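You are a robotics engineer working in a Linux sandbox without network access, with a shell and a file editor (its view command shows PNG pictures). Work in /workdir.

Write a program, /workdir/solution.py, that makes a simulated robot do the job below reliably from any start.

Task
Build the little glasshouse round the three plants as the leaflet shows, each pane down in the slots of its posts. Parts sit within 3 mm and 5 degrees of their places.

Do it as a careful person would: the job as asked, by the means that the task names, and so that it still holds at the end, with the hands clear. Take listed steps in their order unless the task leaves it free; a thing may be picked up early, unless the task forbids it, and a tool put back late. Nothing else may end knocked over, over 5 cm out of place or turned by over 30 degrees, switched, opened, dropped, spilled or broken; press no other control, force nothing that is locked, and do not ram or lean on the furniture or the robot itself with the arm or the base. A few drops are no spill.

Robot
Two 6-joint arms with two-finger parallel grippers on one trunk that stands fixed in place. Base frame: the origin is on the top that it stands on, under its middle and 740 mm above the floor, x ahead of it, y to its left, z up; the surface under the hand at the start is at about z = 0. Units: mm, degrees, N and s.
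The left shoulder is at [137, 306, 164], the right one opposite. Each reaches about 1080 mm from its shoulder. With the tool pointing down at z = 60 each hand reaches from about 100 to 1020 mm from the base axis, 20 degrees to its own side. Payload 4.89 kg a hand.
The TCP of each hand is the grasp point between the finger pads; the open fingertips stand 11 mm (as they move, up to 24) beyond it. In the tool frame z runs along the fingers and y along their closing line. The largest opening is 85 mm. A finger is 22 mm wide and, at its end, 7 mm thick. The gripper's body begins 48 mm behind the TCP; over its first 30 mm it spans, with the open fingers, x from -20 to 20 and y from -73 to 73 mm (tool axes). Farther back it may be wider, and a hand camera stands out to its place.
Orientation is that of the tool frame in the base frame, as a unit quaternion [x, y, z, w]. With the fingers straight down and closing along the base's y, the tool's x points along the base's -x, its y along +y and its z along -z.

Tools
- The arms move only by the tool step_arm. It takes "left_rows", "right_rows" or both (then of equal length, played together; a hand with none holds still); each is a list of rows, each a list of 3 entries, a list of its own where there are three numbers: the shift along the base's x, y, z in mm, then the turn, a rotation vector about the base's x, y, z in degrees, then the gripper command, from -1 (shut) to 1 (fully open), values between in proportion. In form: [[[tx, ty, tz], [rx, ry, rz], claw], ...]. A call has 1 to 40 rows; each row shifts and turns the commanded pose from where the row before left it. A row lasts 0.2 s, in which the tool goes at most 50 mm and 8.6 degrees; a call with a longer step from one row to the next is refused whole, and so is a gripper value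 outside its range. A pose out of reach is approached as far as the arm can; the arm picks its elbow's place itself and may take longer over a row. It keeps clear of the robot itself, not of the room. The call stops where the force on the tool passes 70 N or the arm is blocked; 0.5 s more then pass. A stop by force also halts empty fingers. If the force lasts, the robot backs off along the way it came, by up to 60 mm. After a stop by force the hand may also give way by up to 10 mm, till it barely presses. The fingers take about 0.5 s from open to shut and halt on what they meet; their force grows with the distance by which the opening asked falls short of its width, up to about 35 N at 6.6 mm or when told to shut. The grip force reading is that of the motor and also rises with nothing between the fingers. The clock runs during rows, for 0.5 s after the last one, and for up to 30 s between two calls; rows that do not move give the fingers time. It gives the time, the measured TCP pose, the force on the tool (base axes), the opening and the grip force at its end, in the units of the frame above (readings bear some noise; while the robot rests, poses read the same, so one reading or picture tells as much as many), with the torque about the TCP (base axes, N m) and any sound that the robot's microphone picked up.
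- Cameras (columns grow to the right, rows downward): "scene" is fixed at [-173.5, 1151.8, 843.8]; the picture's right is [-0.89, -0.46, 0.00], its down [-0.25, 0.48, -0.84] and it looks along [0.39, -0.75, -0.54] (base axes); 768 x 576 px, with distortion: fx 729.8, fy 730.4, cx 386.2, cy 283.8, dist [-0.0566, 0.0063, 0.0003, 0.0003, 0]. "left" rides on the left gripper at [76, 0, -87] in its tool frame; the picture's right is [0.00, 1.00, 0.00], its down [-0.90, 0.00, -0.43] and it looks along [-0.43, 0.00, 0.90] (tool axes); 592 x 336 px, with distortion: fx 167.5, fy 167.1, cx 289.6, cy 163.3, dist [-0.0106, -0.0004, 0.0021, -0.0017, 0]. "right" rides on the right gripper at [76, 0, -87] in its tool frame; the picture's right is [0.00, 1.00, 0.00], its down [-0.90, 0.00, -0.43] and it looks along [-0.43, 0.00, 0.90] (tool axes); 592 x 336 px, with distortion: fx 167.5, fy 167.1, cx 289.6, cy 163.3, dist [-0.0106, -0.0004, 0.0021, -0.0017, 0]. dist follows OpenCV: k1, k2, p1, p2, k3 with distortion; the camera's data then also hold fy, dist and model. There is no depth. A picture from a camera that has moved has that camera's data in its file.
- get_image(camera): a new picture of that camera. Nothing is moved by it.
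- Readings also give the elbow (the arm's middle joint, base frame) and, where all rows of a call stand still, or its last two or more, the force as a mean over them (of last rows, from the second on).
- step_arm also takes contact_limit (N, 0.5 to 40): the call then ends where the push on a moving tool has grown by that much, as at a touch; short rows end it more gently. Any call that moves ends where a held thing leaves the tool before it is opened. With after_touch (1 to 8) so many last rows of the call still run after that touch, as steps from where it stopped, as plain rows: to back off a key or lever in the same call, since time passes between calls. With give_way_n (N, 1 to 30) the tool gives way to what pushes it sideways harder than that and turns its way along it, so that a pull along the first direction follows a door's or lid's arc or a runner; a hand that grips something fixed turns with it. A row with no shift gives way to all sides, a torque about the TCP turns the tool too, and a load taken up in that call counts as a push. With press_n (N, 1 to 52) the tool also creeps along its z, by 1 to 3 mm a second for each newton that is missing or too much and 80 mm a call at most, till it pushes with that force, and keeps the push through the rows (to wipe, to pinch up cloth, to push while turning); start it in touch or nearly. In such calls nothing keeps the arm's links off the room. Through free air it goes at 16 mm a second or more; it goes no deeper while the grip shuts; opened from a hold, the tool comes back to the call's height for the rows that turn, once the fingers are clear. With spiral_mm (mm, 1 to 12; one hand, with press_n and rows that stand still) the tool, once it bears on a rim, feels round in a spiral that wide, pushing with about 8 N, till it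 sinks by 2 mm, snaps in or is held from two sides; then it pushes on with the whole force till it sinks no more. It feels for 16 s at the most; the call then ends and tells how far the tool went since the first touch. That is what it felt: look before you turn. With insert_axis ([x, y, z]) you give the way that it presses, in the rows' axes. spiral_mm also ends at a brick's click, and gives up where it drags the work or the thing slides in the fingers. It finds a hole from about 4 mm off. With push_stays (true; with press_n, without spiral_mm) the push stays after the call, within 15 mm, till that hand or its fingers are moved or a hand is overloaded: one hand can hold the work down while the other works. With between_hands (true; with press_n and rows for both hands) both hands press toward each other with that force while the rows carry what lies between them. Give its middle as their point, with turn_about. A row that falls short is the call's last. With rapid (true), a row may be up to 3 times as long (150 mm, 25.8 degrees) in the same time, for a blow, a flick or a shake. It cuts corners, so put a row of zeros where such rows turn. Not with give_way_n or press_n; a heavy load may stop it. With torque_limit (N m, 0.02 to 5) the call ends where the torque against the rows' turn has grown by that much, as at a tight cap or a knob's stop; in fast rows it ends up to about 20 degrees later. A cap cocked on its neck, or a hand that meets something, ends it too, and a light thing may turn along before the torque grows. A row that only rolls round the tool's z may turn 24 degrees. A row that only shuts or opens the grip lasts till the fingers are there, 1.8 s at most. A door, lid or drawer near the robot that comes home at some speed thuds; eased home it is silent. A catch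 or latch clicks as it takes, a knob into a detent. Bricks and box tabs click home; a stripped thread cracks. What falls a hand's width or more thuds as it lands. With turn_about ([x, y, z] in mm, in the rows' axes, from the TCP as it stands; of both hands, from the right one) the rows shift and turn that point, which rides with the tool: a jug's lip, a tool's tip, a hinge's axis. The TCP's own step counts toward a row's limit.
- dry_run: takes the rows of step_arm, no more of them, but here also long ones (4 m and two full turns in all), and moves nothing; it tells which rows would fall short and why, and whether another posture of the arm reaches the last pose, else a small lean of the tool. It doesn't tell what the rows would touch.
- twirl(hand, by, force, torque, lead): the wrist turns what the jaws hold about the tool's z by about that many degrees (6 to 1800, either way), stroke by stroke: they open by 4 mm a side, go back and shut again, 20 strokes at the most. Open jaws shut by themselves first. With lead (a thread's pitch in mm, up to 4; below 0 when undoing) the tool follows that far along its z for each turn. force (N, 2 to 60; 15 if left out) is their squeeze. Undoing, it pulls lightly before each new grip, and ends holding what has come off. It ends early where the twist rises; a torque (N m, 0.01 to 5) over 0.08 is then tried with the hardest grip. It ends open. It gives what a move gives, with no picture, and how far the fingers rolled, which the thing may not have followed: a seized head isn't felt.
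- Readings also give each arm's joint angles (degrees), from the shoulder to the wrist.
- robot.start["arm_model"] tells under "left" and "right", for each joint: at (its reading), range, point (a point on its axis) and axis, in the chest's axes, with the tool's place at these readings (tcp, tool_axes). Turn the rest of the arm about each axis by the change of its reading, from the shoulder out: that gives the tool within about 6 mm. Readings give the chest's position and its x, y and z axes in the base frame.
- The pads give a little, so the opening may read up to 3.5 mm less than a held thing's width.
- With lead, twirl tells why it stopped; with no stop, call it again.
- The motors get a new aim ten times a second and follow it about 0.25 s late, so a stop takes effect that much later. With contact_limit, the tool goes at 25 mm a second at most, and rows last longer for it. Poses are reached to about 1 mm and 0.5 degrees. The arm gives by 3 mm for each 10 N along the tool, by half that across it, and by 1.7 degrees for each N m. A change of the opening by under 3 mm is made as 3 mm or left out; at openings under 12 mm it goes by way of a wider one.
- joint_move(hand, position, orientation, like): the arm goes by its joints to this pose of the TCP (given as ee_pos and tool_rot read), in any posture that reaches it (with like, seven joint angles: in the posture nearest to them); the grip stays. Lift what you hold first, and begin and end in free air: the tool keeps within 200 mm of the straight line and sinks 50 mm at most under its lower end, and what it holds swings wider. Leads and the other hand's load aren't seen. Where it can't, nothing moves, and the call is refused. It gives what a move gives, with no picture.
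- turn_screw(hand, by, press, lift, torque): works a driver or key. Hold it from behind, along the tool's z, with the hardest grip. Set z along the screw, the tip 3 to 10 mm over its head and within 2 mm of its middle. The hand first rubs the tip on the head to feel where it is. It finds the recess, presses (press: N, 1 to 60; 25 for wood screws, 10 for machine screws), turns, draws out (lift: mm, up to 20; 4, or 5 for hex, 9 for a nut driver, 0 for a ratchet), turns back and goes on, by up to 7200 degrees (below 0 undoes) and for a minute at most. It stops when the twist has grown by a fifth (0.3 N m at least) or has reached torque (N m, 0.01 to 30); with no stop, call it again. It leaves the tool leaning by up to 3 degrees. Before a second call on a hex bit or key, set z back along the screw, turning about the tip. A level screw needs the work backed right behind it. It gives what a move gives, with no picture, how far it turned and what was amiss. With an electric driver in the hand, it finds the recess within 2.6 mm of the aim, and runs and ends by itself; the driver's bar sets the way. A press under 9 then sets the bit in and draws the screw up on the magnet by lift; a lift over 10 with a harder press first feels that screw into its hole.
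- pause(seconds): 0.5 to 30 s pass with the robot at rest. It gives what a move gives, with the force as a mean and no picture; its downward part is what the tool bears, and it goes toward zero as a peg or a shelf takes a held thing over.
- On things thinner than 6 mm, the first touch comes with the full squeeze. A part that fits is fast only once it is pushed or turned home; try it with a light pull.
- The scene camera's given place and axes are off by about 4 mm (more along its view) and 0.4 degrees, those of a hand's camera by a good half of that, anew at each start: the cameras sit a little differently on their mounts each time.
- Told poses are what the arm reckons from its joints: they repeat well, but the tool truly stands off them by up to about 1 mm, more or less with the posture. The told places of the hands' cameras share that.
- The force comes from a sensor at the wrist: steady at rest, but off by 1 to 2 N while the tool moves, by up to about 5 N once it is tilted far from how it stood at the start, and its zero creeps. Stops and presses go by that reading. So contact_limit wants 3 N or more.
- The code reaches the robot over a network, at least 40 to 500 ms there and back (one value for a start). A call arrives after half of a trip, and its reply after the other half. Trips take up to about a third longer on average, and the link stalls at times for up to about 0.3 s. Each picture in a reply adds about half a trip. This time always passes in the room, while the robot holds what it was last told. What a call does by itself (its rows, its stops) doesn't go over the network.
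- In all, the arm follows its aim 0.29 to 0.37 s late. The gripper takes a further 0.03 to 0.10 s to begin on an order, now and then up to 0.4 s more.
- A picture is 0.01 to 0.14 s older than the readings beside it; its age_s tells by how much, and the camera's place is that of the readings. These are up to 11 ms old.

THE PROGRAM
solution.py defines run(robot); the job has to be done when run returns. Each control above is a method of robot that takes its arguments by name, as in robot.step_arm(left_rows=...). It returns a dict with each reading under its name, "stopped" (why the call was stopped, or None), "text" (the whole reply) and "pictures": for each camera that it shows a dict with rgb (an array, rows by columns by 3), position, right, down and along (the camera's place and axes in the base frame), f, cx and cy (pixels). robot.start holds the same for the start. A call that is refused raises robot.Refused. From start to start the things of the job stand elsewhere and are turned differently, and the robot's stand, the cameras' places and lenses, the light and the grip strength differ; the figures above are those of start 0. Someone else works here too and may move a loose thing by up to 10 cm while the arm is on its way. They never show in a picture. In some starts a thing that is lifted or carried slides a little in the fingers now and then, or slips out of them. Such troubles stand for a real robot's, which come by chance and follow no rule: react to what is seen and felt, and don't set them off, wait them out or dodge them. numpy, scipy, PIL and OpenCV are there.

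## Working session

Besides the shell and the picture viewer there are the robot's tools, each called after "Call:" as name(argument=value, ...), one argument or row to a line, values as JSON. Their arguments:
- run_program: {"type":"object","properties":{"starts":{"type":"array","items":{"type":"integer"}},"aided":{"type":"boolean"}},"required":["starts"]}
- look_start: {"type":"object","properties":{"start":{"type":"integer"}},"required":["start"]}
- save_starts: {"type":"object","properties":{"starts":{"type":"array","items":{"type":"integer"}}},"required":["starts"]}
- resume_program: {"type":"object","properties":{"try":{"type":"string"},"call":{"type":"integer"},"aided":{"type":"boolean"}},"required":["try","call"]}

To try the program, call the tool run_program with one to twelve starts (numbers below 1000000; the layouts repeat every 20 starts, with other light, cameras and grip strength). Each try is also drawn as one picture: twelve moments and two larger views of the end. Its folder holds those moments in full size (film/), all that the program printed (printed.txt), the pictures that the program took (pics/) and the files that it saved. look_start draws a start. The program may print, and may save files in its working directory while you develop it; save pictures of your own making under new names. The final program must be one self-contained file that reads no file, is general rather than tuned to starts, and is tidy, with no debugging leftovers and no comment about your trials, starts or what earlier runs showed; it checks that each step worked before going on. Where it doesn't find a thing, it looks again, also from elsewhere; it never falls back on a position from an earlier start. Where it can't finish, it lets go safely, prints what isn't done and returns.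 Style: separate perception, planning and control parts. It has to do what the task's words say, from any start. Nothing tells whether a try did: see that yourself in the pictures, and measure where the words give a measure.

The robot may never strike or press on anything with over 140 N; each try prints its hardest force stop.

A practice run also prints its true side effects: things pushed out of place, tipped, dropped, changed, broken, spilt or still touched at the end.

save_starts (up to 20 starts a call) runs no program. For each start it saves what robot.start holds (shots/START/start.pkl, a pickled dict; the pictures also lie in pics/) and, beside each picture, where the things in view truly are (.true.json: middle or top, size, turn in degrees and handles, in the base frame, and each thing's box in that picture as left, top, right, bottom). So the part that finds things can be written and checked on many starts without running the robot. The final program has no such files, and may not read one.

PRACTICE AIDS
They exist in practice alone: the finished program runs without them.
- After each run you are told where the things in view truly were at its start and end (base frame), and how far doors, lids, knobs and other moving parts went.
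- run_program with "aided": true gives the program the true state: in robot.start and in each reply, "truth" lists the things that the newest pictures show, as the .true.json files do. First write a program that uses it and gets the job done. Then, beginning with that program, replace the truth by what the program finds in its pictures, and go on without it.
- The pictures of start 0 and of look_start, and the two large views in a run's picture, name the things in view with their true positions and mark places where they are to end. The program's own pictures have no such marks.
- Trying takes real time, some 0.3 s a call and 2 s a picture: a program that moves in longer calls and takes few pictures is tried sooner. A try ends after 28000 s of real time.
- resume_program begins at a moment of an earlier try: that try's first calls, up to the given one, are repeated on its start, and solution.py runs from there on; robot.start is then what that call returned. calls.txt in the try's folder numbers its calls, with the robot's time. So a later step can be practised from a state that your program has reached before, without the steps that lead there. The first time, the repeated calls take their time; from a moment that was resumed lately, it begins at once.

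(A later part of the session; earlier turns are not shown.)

View /workdir/tmp/m0.png

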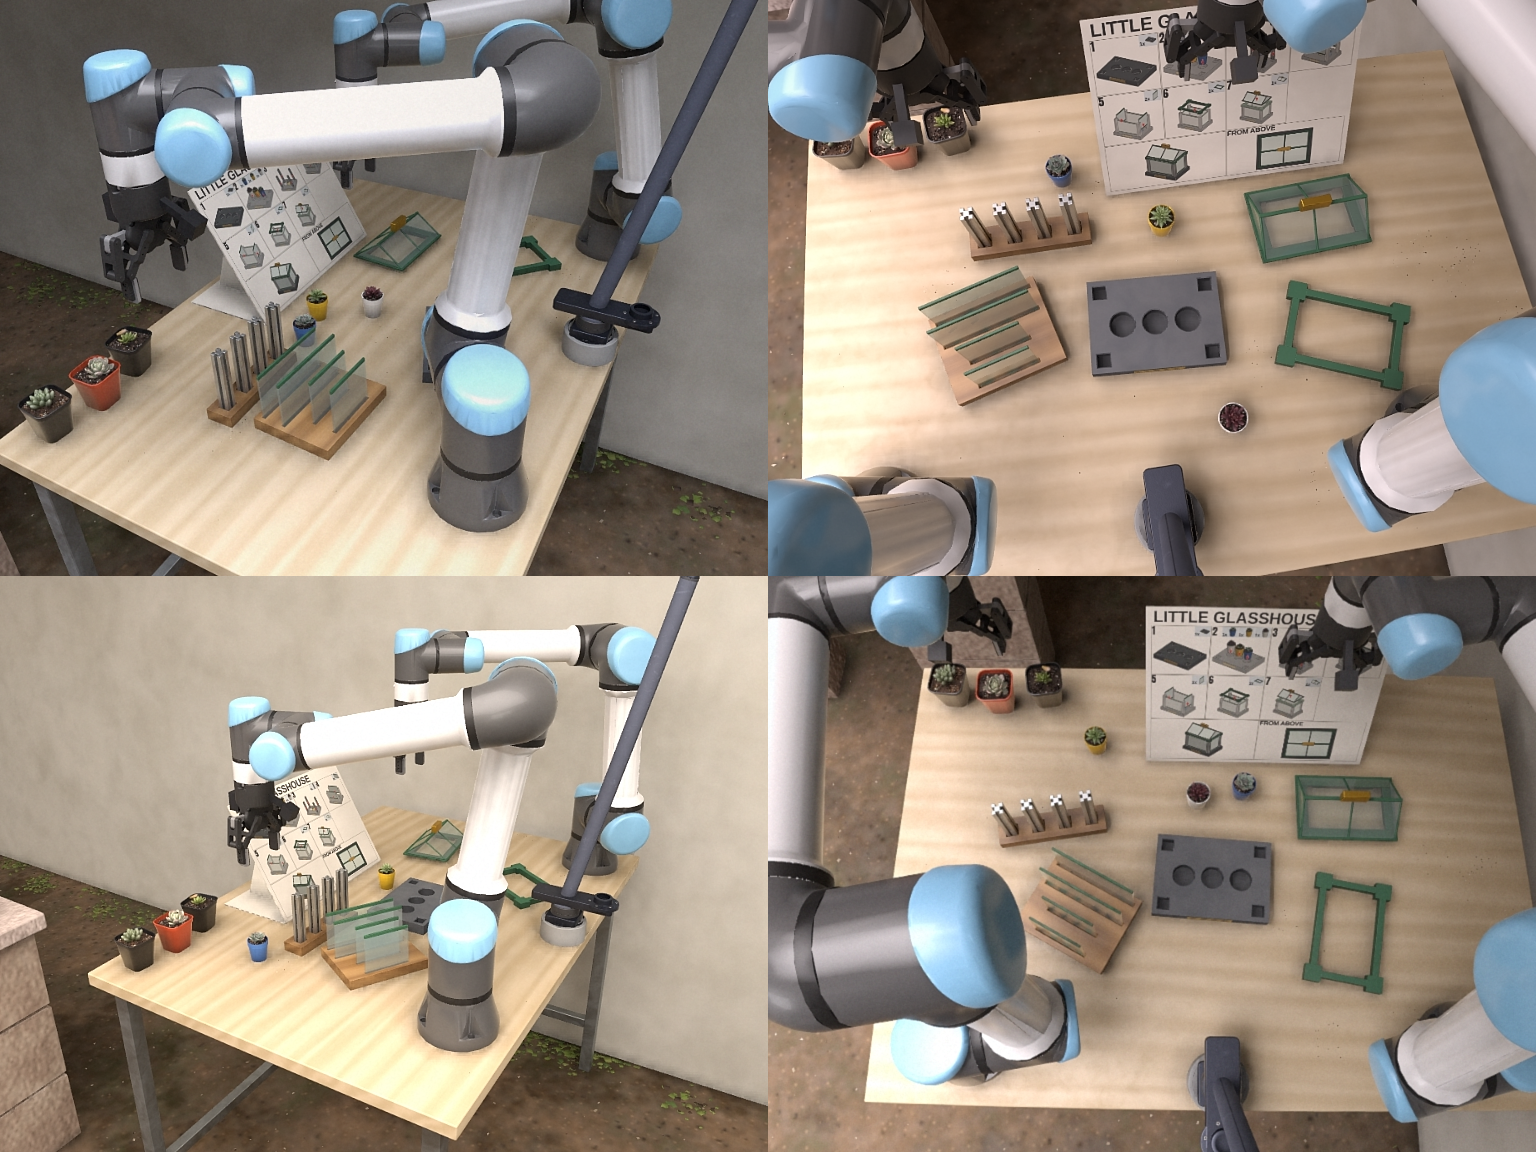

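View /workdir/tmp/m1.png

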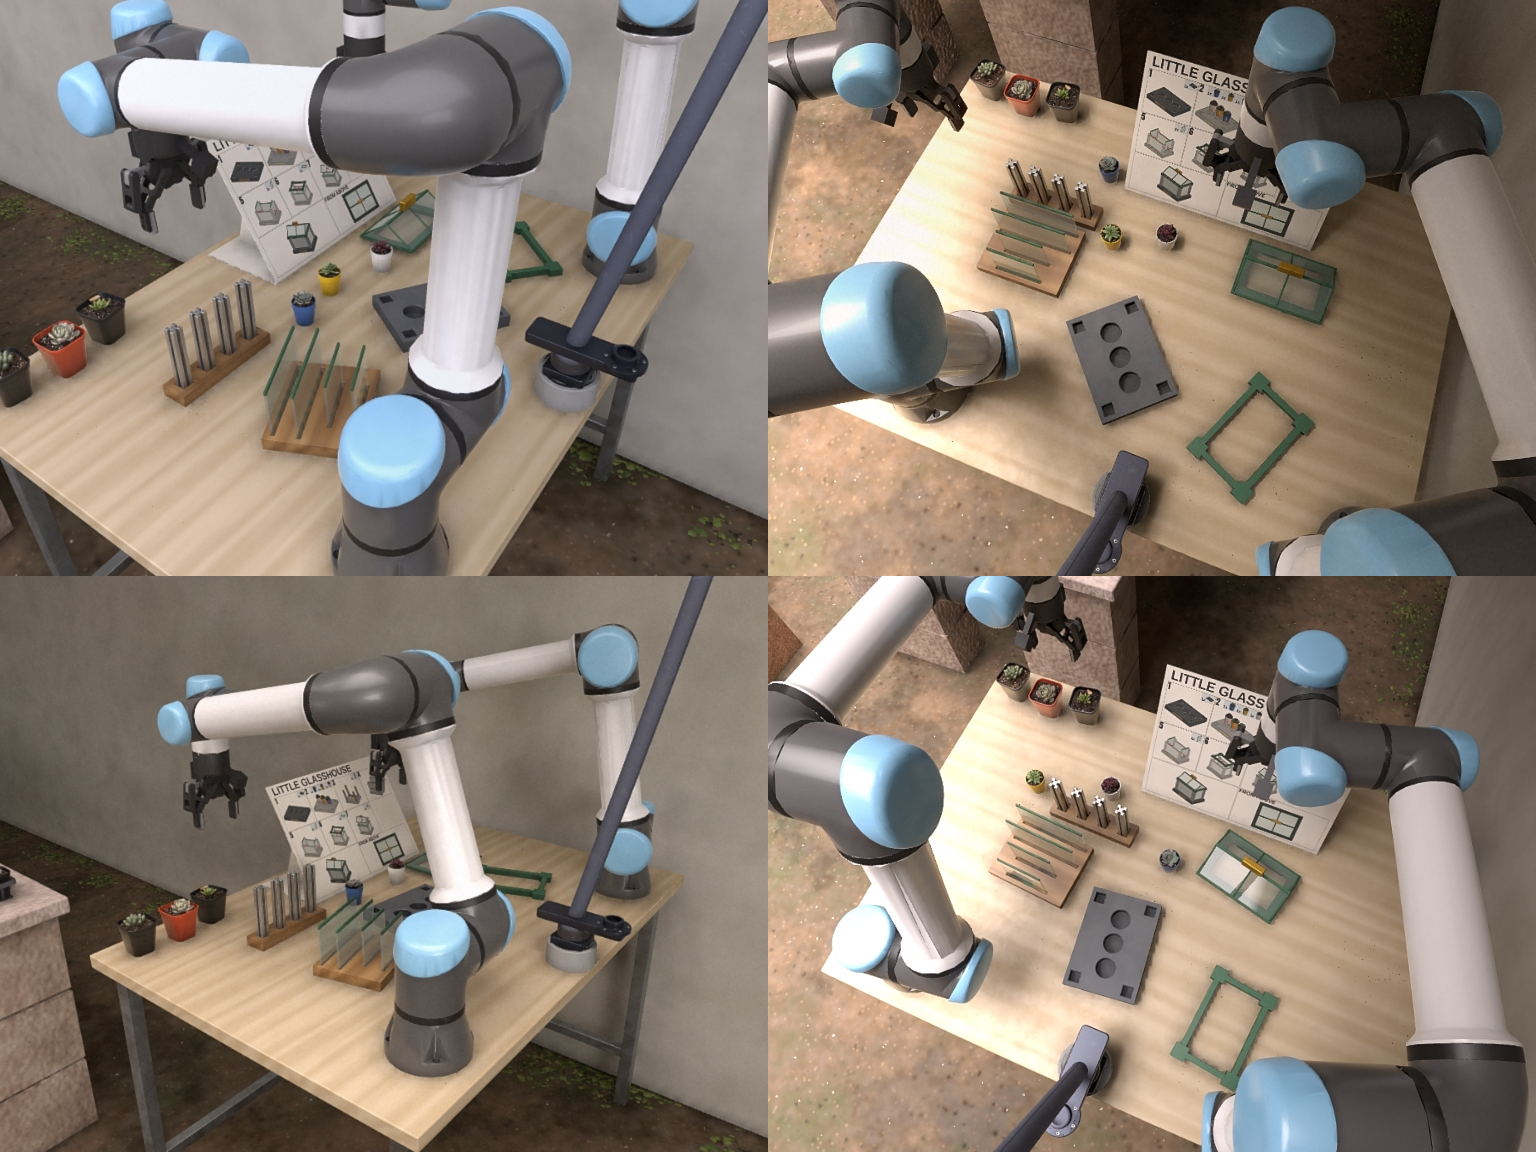

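View /workdir/tmp/m2.png

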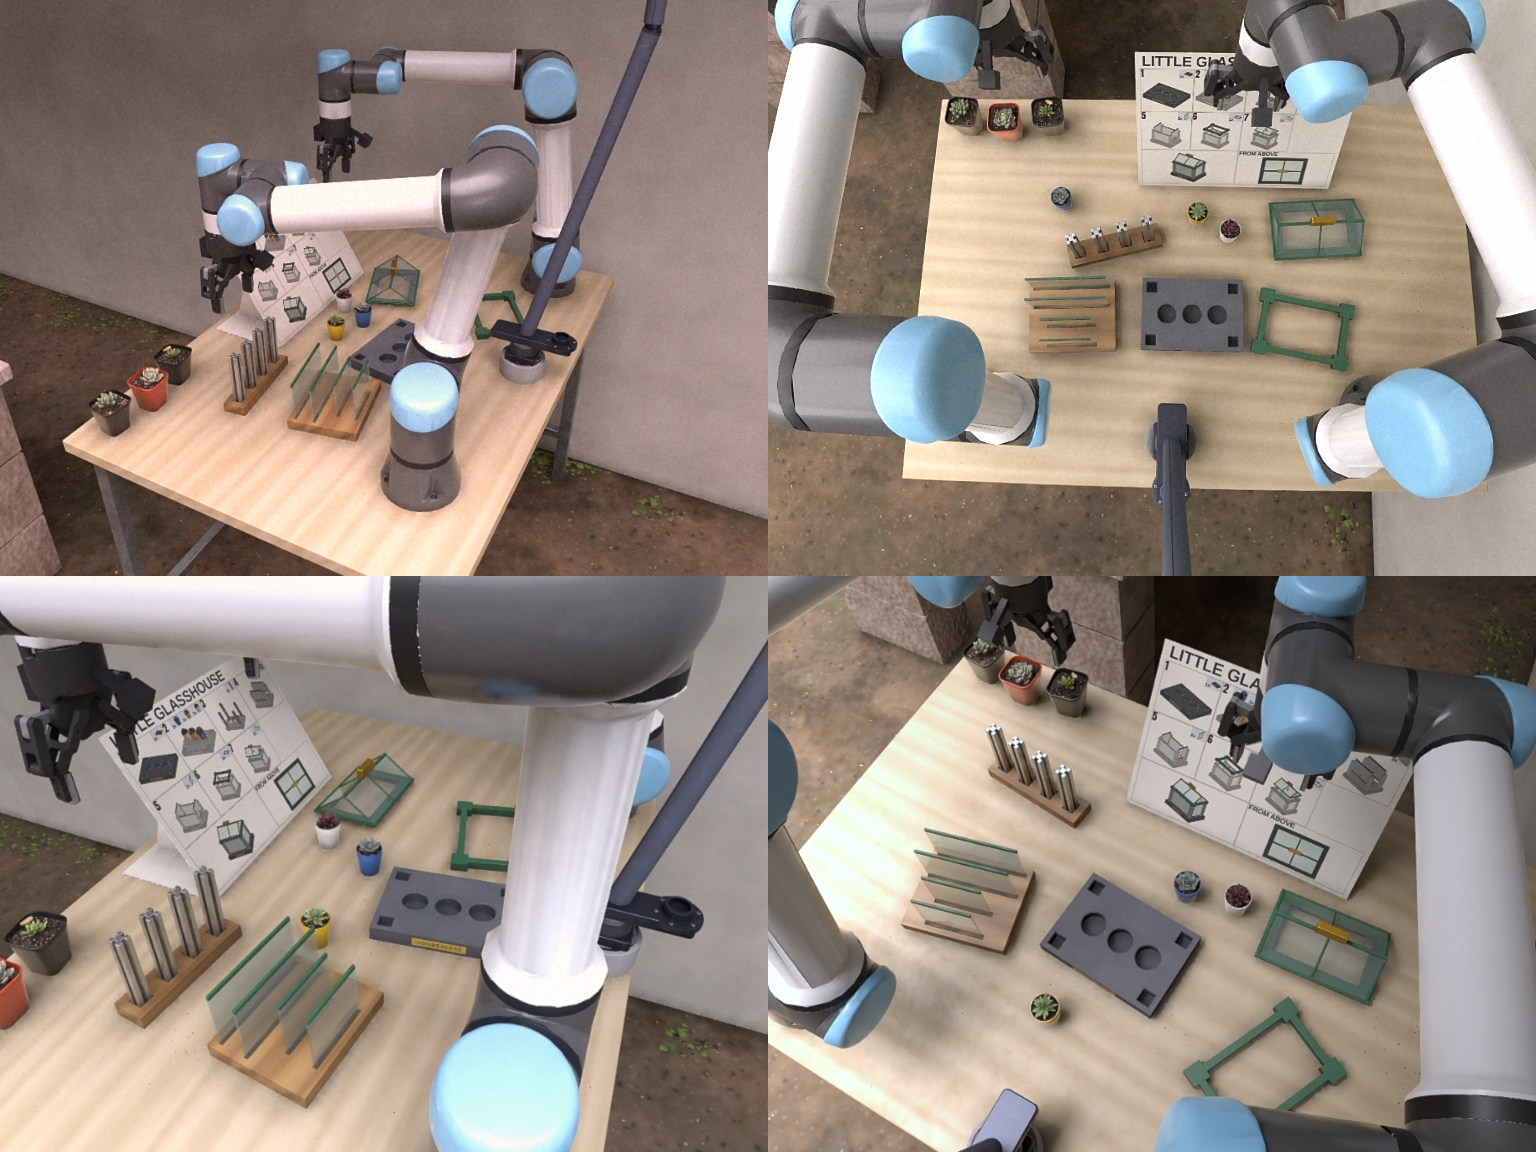

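View /workdir/tmp/m3.png

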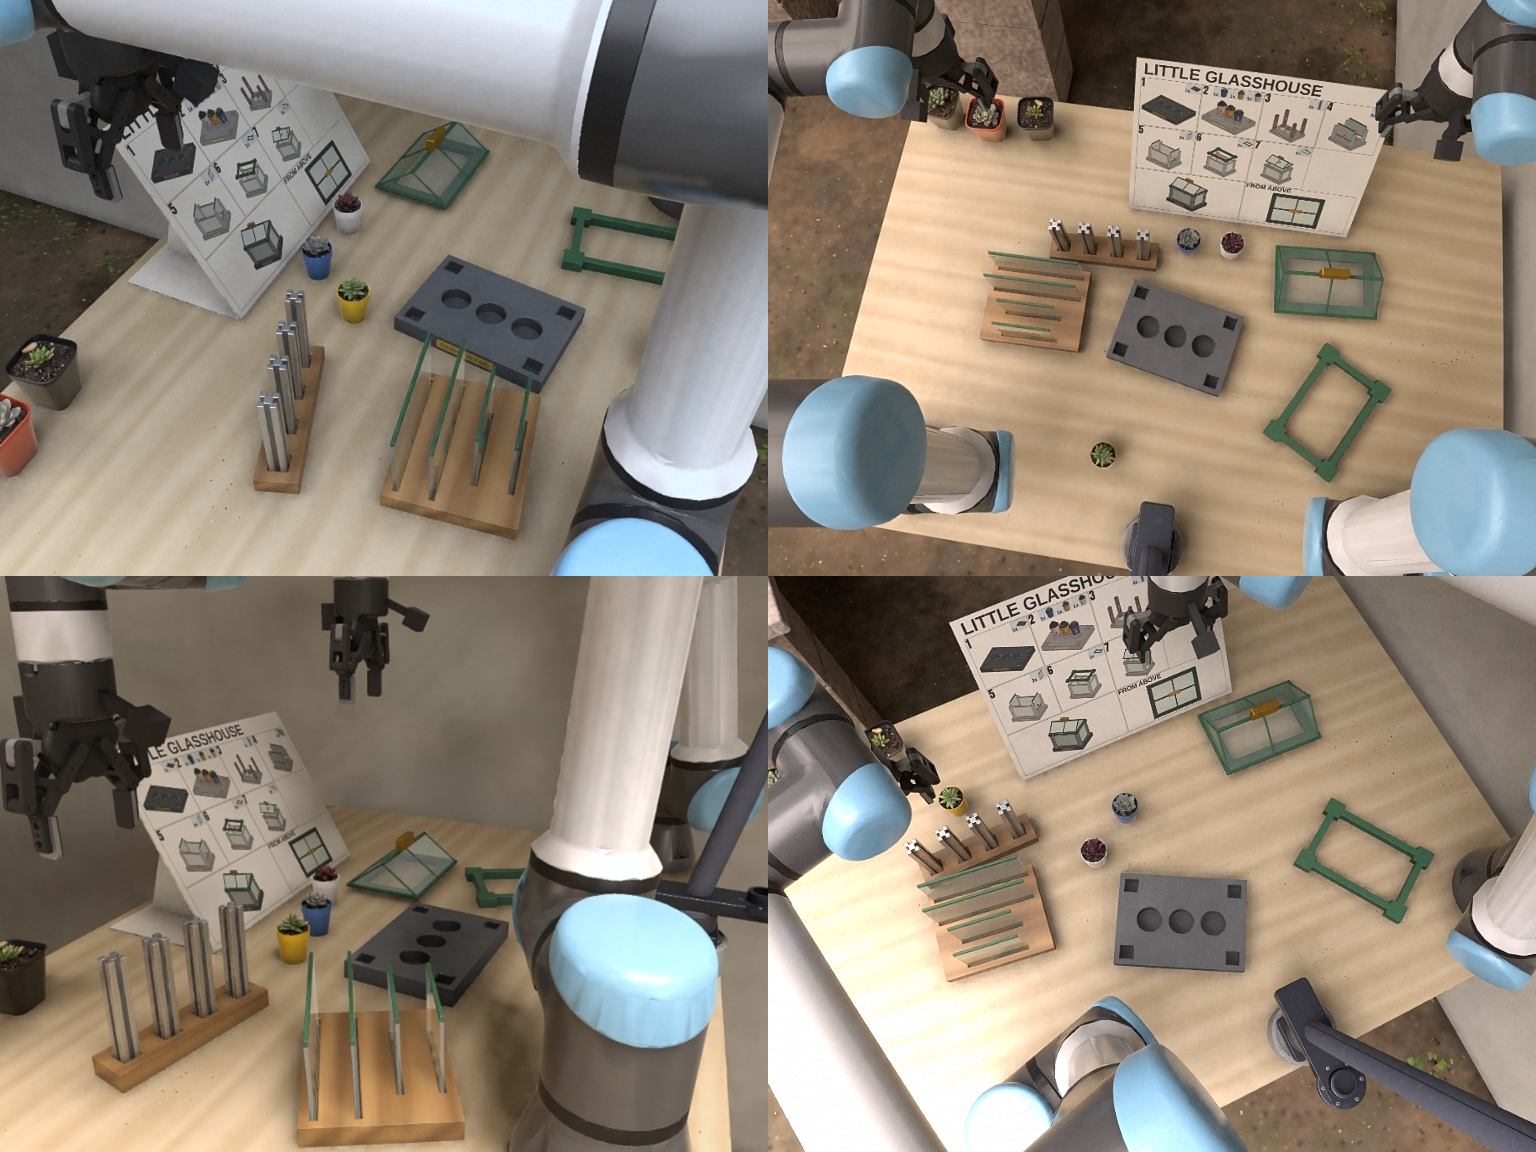

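View /workdir/tmp/m4.png

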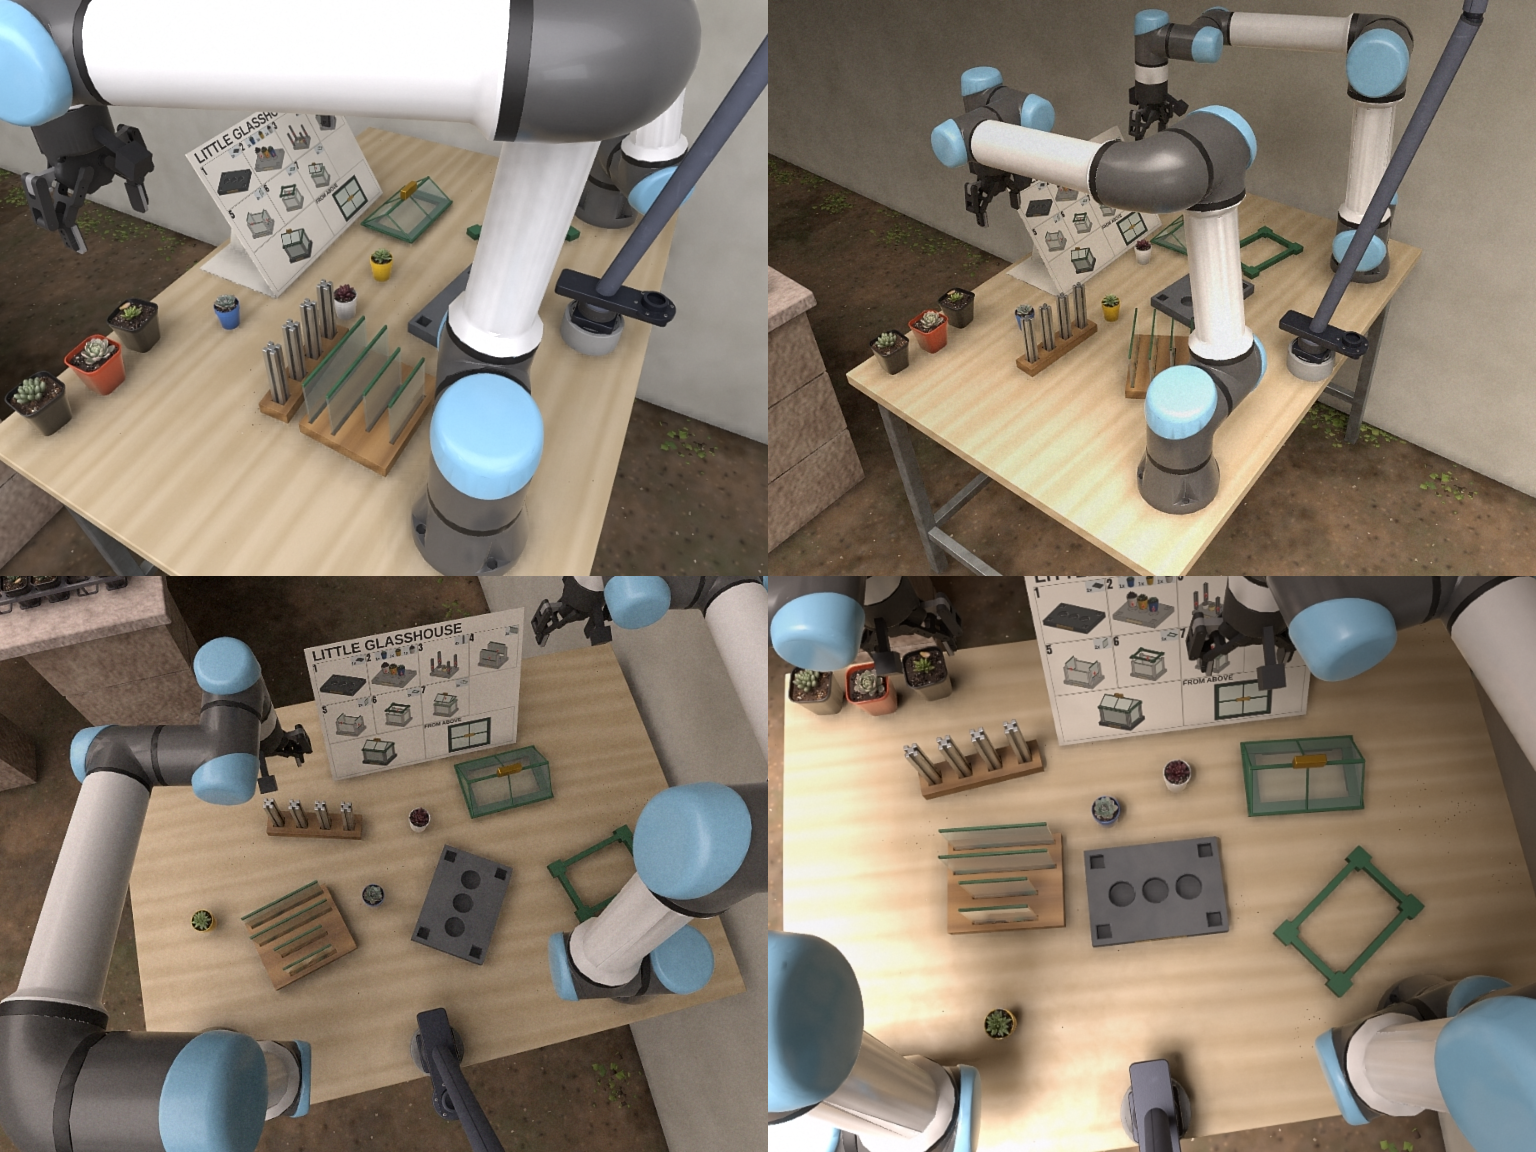

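```bash
cd /workdir; cat > tmp/common.py <<'E'
import pickle, json, numpy as np, cv2
def load(s): return pickle.load(open(f'/workdir/shots/{s}/start.pkl','rb'))
def truth(s):
    T={}
    for c in ['scene','left','right']:
        for t in json.load(open(f'/workdir/shots/{s}/pics/000_{c}.true.json'))['things']:
            T.setdefault((t['name'],tuple(t['centre'])),t)
    return list(T.values())
def proj(p,P):
    P=np.asarray(P,float); d=P-np.asarray(p['position'])
    z=d@np.asarray(p['along']); x=d@np.asarray(p['right'])/z; y=d@np.asarray(p['down'])/z
    k1,k2,p1,p2,k3=p['dist']; r=x*x+y*y; q=1+r*(k1+r*(k2+r*k3))
    u=x*q+2*p1*x*y+p2*(r+2*x*x); v=y*q+p1*(r+2*y*y)+2*p2*x*y
    return np.stack([p['f']*u+p['cx'],p['fy']*v+p['cy']],-1)
E
cat > tmp/leaf.py <<'E'
import sys; sys.path.insert(0,'/workdir/tmp')
from common import *
tiles=[]
for s in range(20):
    d=load(s); T=truth(s)
    L=[t for t in T if 'leaflet' in t['name']]
    pl=[t for t in T if 'plinth' in t['name']]
    print(s,[(t['centre'],t['yaw']) for t in L],[(t['centre'],t['yaw']) for t in pl], sorted(set(t['name'] for t in T if 'small' in t['name'])))
E
python3 tmp/leaf.py
```

```text
0 [([687.0, 1.0, 133.0], -90.0)] [([213.0, 101.0, 12.0], -67.0)] ['small maroon houseleek', 'small red-tipped echeveria', 'small spiky haworthia']
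1 [([631.0, -184.0, 133.0], -90.0)] [([296.0, -24.0, 12.0], -93.0)] ['small maroon houseleek', 'small red-tipped echeveria', 'small spiky haworthia']
2 [] [([347.0, 50.0, 12.0], -90.0)] ['small maroon houseleek', 'small red-tipped echeveria', 'small spiky haworthia']
3 [([686.0, -80.0, 133.0], -90.0)] [([351.0, 5.0, 12.0], -94.0)] ['small maroon houseleek', 'small red-tipped echeveria', 'small spiky haworthia']
4 [([683.0, -173.0, 133.0], -90.0)] [([274.0, -60.0, 12.0], -124.0)] ['small maroon houseleek', 'small red-tipped echeveria', 'small spiky haworthia']
5 [] [([235.0, 95.0, 12.0], 42.0)] ['small maroon houseleek', 'small red-tipped echeveria', 'small spiky haworthia']
6 [([686.0, -80.0, 133.0], -90.0)] [([369.0, 21.0, 12.0], -97.0)] ['small maroon houseleek', 'small red-tipped echeveria']
7 [] [([239.0, 46.0, 12.0], 6.0)] ['small maroon houseleek', 'small red-tipped echeveria', 'small spiky haworthia']
8 [([636.0, -30.0, 133.0], -90.0)] [([273.0, 70.0, 12.0], -98.0)] ['small maroon houseleek', 'small red-tipped echeveria', 'small spiky haworthia']
9 [([636.0, -130.0, 133.0], -90.0)] [([252.0, -41.0, 12.0], -90.0)] ['small maroon houseleek', 'small red-tipped echeveria', 'small spiky haworthia']
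10 [([682.0, -84.0, 133.0], -89.0)] [([231.0, 15.0, 12.0], -172.0)] ['small maroon houseleek', 'small red-tipped echeveria', 'small spiky haworthia']
11 [] [([348.0, 7.0, 12.0], -95.0)] ['small maroon houseleek', 'small red-tipped echeveria', 'small spiky haworthia']
12 [([686.0, -80.0, 133.0], -90.0)] [([280.0, -1.0, 12.0], 172.0)] ['small maroon houseleek', 'small red-tipped echeveria', 'small spiky haworthia']
13 [] [([352.0, 7.0, 12.0], 79.0)] ['small maroon houseleek', 'small red-tipped echeveria', 'small spiky haworthia']
14 [] [([320.0, 113.0, 12.0], 85.0)] ['small maroon houseleek', 'small red-tipped echeveria', 'small spiky haworthia']
15 [([685.0, 25.0, 133.0], -90.0)] [([238.0, 92.0, 12.0], 61.0)] ['small maroon houseleek', 'small red-tipped echeveria', 'small spiky haworthia']
16 [([636.0, -30.0, 133.0], -90.0)] [([193.0, 52.0, 12.0], 80.0)] ['small maroon houseleek', 'small red-tipped echeveria', 'small spiky haworthia']
17 [([686.0, -80.0, 133.0], -90.0)] [([316.0, -69.0, 12.0], 82.0)] ['small maroon houseleek', 'small red-tipped echeveria', 'small spiky haworthia']
18 [] [([260.0, -123.0, 12.0], -33.0)] ['small maroon houseleek', 'small red-tipped echeveria', 'small spiky haworthia']
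19 [] [([320.0, -44.0, 12.0], -92.0)] ['small maroon houseleek', 'small red-tipped echeveria', 'small spiky haworthia']
```

```bash
cd /workdir; cat > tmp/leaf.py <<'E'
import sys; sys.path.insert(0,'/workdir/tmp')
from common import *
tiles=[]
guess={2:(686,20),5:(686,0),7:(686,-80),11:(636,-180),13:(636,-130),14:(686,20),18:(636,-180),19:(636,-130)}
for s in range(20):
    d=load(s); T=truth(s)
    L=[t for t in T if 'leaflet' in t['name']]
    c=L[0]['centre'] if L else guess[s]
    u,v=np.meshgrid(np.arange(0,300,0.8)-20,np.arange(0,170,.8)-10)
    h=297-v
    P=np.stack([c[0]-96.5+h*134/297,c[1]+210-u,h*265/297],-1)
    p=d['pictures']['scene']
    q=proj(p,P).astype(np.float32)
    im=cv2.remap(p['rgb'],q[...,0],q[...,1],cv2.INTER_CUBIC)
    cv2.putText(im,str(s),(5,200),0,0.8,(255,0,0),2)
    tiles.append(im)
M=np.vstack([np.hstack(tiles[i*4:i*4+4]) for i in range(5)])
cv2.imwrite('tmp/a.png',M[...,::-1])
E
python3 tmp/leaf.py
```

```text
(no output)
```

View /workdir/tmp/a.png

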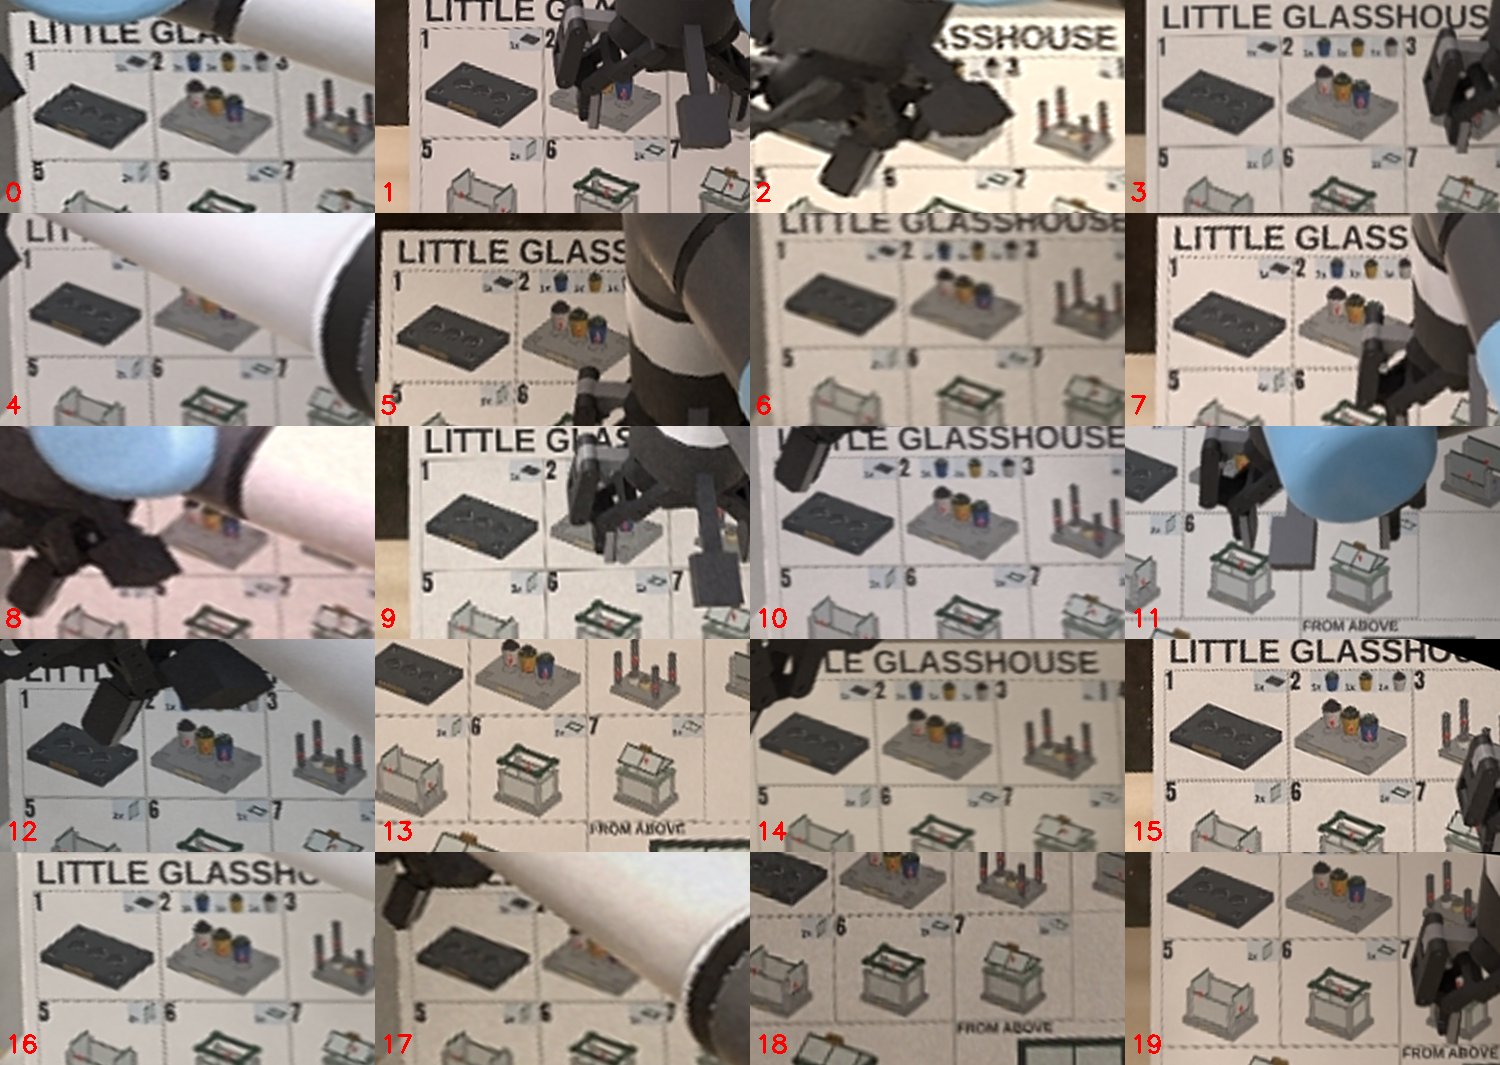

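```bash
cd /workdir; mkdir -p dev; cat > dev/explib.py <<'E'
import numpy as np, pickle, math
from scipy.spatial.transform import Rotation as Rot
DOWN=np.diag([-1.,1.,-1.])
def Rz(a): return Rot.from_euler('z',a,degrees=True).as_matrix()
def Ry(a): return Rot.from_euler('y',a,degrees=True).as_matrix()
def Rx(a): return Rot.from_euler('x',a,degrees=True).as_matrix()
def down(yaw,pitch=0): return Rz(yaw)@Ry(-pitch)@DOWN
class X:
    def __init__(s,robot):
        s.r=robot; s.last=robot.start; s.grip={'left':1.,'right':1.}; s.n=0; s.log=[]
    def pos(s,h): return np.array(s.last[h+'_ee_pos'],float)
    def rot(s,h): return Rot.from_quat(s.last[h+'_tool_rot']).as_matrix()
    def show(s,h,tag=''):
        L=s.last
        print(tag,h,'t',L['clock'],'pos',L[h+'_ee_pos'],'q',L[h+'_tool_rot'],'F',L[h+'_wrist_force'],'M',L[h+'_moment'],'gap',L[h+'_finger_gap'],L[h+'_gripper_force'],'stop',L['stopped'],'pics',list(L.get('pictures') or []))
    def go(s,h,p,R=None,step=45,grip=None,**kw):
        if grip is not None: s.grip[h]=grip
        d=np.array(p,float)-s.pos(h)
        rv=np.zeros(3) if R is None else Rot.from_matrix(R@s.rot(h).T).as_rotvec(degrees=True)
        n=int(max(1,math.ceil(np.linalg.norm(d)/step),math.ceil(np.linalg.norm(rv)/8)))
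        rows=[[list(d/n),list(rv/n),s.grip[h]]]*n
        s.last=s.r.step_arm(**{h+'_rows':rows},**kw)
        s.show(h,'go %s'%np.round(p,1))
        return s.last
    def snap(s,cam,tag):
        r=s.r.get_image(camera=cam)
        p=dict(r['pictures'][cam]); p['truth']=r.get('truth')
        p['tcp']={h:(s.pos(h),s.rot(h),s.last[h+'_finger_gap']) for h in('left','right')}
        pickle.dump(p,open('x%03d_%s_%s.pkl'%(s.n,cam,tag),'wb')); s.n+=1
        return r
    def camgo(s,h,target,dist,yaw,pitch=0,off=0):
        R=down(yaw,pitch)
        a=math.radians(25.5-off)
        along=R@np.array([-math.sin(a),0,math.cos(a)])
        p=np.array(target)-along*dist-R@np.array([76,0,-87.])
        return p,R
E
cat > dev/e1.py <<'E'
def run(robot):
    x=X(robot)
    print([a for a in dir(robot) if not a.startswith('_')])
    x.go('right',[480,-140,330])
    print(x.last['text']); print(x.last.keys())
    for u,v in [(55,85),(155,85),(255,85),(360,85),(55,165),(155,165),(255,165),(110,245),(310,245)]:
        h=297-v
        t=[589.5+h*134/297,130-u,h*265/297]
        p,R=x.camgo('right',t,165 if v<200 else 190,0,35 if v<200 else 20,off=0)
        x.go('right',p,R,grip=1)
        r=x.snap('right','leaf')
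    print(r['text']); print(r.keys())
    x.go('right',[450,-140,300],down(0))
    # plinth
    for yaw,z in[(0,120),(0,70),(90,70),(-90,70)]:
        R=down(yaw,0)
        p=np.array([351,5,z])+Rz(yaw)@np.array([30,0,0])
        x.go('right',p,R); x.snap('right','plinth')
    x.go('right',[351,5,200],down(0))
    for yaw,z in[(0,120),(0,50),(80,50)]:
        R=down(yaw,0)
        p=np.array([257,-241,z])+Rz(yaw)@np.array([30,0,0])
        x.go('right',p,R); x.snap('right','frame')
    x.go('right',[257,-241,200],down(0))
    for yaw,z in[(0,150),(0,110),(90,110)]:
        R=down(yaw,0)
        p=np.array([496,-254,z])+Rz(yaw)@np.array([0,0,0])
        x.go('right',p,R); x.snap('right','roof')
    x.go('right',[400,-300,300],down(0))
    for yaw,z in[(10,200),(10,160),(100,160),(-80,160)]:
        R=down(yaw,0)
        p=np.array([450,302,z])+Rz(yaw)@np.array([30,0,0])
        x.go('left',[p[0],p[1],max(z,x.pos('left')[2])],R); x.go('left',p,R); x.snap('left','posts')
    for yaw,z in[(-28,200),(-28,135),(62,135)]:
        R=down(yaw,0)
        p=np.array([285,245,z])+Rz(yaw)@np.array([20,0,0])
        x.go('left',[p[0],p[1],200],R); x.go('left',p,R); x.snap('left','panes')
    x.go('left',[400,300,300],down(0))
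    x.snap('scene','end')
E
cat dev/explib.py dev/e1.py > solution.py
```

```text
(no output)
```

Call:
run_program(
  starts=[3],
  aided=true,
)

```text
start 3: the program ran to its end; ended at 78 s after 66 calls; force stops 0; side effects: none; picture: runs/003_start3/film.png
truly, at the start (base frame, mm): slate plinth middle [351.0, 5.0, 12.0], turned -94.0 degrees; small maroon houseleek middle [507.0, 30.0, 31.0], turned -84.0 degrees; small spiky haworthia middle [620.0, 227.0, 33.0], turned -61.0 degrees; small red-tipped echeveria middle [527.0, -55.0, 29.0], turned -1.0 degrees; corner post middle [437.0, 377.0, 70.0], turned -80.0 degrees; corner post middle [445.0, 327.0, 70.0], turned -80.0 degrees; corner post middle [454.0, 278.0, 70.0], turned -80.0 degrees; corner post middle [462.0, 229.0, 70.0], turned -80.0 degrees; long pane middle [338.0, 216.0, 56.0], turned -118.0 degrees; long pane middle [303.0, 235.0, 56.0], turned -118.0 degrees; short pane middle [268.0, 254.0, 56.0], turned -118.0 degrees; short pane middle [232.0, 273.0, 56.0], turned -118.0 degrees; eaves frame middle [257.0, -241.0, 8.0], turned 170.0 degrees; gabled roof middle [496.0, -254.0, 39.0], turned -91.0 degrees; glasshouse leaflet middle [686.0, -80.0, 133.0], turned -90.0 degrees; potted ball-shaped echeveria middle [717.0, 425.0, 42.0], turned -88.0 degrees
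truly, at the end (base frame, mm): slate plinth middle [351.0, 5.0, 12.0], turned -94.0 degrees; small maroon houseleek middle [507.0, 30.0, 31.0], turned -84.0 degrees; small spiky haworthia middle [620.0, 227.0, 33.0], turned -61.0 degrees; small red-tipped echeveria middle [527.0, -55.0, 29.0], turned -1.0 degrees; corner post middle [437.0, 377.0, 70.0], turned -80.0 degrees; corner post middle [445.0, 327.0, 70.0], turned -80.0 degrees; corner post middle [454.0, 278.0, 70.0], turned -80.0 degrees; corner post middle [462.0, 229.0, 70.0], turned -80.0 degrees; long pane middle [338.0, 216.0, 56.0], turned -118.0 degrees; long pane middle [303.0, 235.0, 56.0], turned -118.0 degrees; short pane middle [268.0, 254.0, 56.0], turned -118.0 degrees; short pane middle [232.0, 273.0, 56.0], turned -118.0 degrees; eaves frame middle [257.0, -241.0, 8.0], turned 170.0 degrees; gabled roof middle [496.0, -254.0, 39.0], turned -91.0 degrees; corner post holder middle [449.0, 303.0, 11.0], turned -80.0 degrees; pane holder middle [283.0, 245.0, 11.0], turned -118.0 degrees
, 0.2, -0.2] M [-0.03, 0.0, 0.0] gap 85.2 0.0 stop None pics []
go [479.5 307.2 312.7] left t 52.1 pos [478.8, 307.2, 312.3] q [-0.088, 0.996, 0.002, 0.001] F [0.4, 0.2, -0.1] M [-0.02, 0.08, 0.01] gap 85.2 0.0 stop None pics []
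go [479.5 307.2 200. ] left t 53.4 pos [480.0, 307.4, 200.2] q [-0.087, 0.996, -0.003, -0.003] F [0.1, 0.2, 0.1] M [-0.02, 0.0, 0.02] gap 85.2 0.1 stop None pics []
go [479.5 307.2 200.2] left t 54.5 pos [479.9, 307.4, 200.2] q [-0.087, 0.996, 0.001, 0.002] F [-0.3, -0.2, 0.0] M [0.01, -0.03, 0.01] gap 85.2 0.0 stop None pics []
go [479.5 307.2 160. ] left t 55.4 pos [479.2, 307.2, 160.7] q [-0.087, 0.996, 0.001, 0.0] F [-0.5, -0.3, -0.4] M [0.04, -0.04, 0.06] gap 85.2 0.1 stop None pics []
go [444.8 331.5 160.7] left t 58.6 pos [444.9, 331.1, 159.9] q [0.766, -0.643, 0.003, 0.0] F [0.3, 0.2, -0.3] M [0.01, 0.04, 0.01] gap 85.2 0.0 stop None pics []
go [444.8 331.5 160. ] left t 59.5 pos [444.5, 331.7, 160.6] q [0.766, -0.643, -0.004, 0.0] F [0.2, -0.2, -0.5] M [0.06, 0.02, 0.03] gap 85.2 0.0 stop None pics []
go [455.2 272.5 160.6] left t 65.0 pos [456.1, 271.2, 160.4] q [0.644, 0.765, 0.0, -0.004] F [-0.6, 0.6, 0.1] M [-0.08, -0.06, 0.02] gap 85.2 0.0 stop None pics []
go [455.2 272.5 160. ] left t 65.9 pos [455.0, 272.4, 160.5] q [0.643, 0.765, 0.0, 0.002] F [0.0, 0.3, 0.4] M [-0.03, 0.01, 0.03] gap 85.2 0.1 stop None pics []
go [302.7 235.6 200. ] left t 68.3 pos [301.8, 236.3, 199.6] q [0.242, 0.97, 0.0, -0.001] F [0.3, -0.1, 0.0] M [0.06, 0.05, 0.02] gap 85.2 0.1 stop None pics []
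go [302.7 235.6 200. ] left t 69.2 pos [302.9, 235.1, 199.5] q [0.242, 0.97, 0.001, 0.0] F [0.1, 0.1, -0.2] M [0.01, 0.04, 0.02] gap 85.2 0.1 stop None pics []
go [302.7 235.6 200. ] left t 70.2 pos [303.0, 235.2, 200.6] q [0.242, 0.97, 0.001, 0.0] F [-0.2, 0.4, -0.2] M [-0.01, -0.02, 0.02] gap 85.2 0.0 stop None pics []
go [302.7 235.6 135. ] left t 71.3 pos [302.7, 236.1, 135.0] q [0.242, 0.97, -0.003, 0.001] F [0.0, 0.0, 0.4] M [0.03, 0.02, 0.02] gap 85.2 0.0 stop None pics []
go [294.4 262.7 200. ] left t 74.5 pos [294.0, 262.7, 199.5] q [-0.516, 0.856, 0.0, 0.0] F [-0.1, 0.2, -0.3] M [-0.02, 0.01, 0.02] gap 85.2 0.1 stop None pics []
go [294.4 262.7 135. ] left t 75.7 pos [293.9, 262.7, 134.9] q [-0.516, 0.857, 0.0, 0.0] F [-0.2, -0.2, -0.1] M [0.06, -0.02, 0.05] gap 85.2 0.1 stop None pics []
go [400 300 300] left t 78.1 pos [401.3, 300.5, 300.2] q [0.0, 1.0, -0.001, 0.0] F [-0.2, 0.1, -0.3] M [0.0, -0.03, 0.03] gap 85.2 0.1 stop None pics []
```

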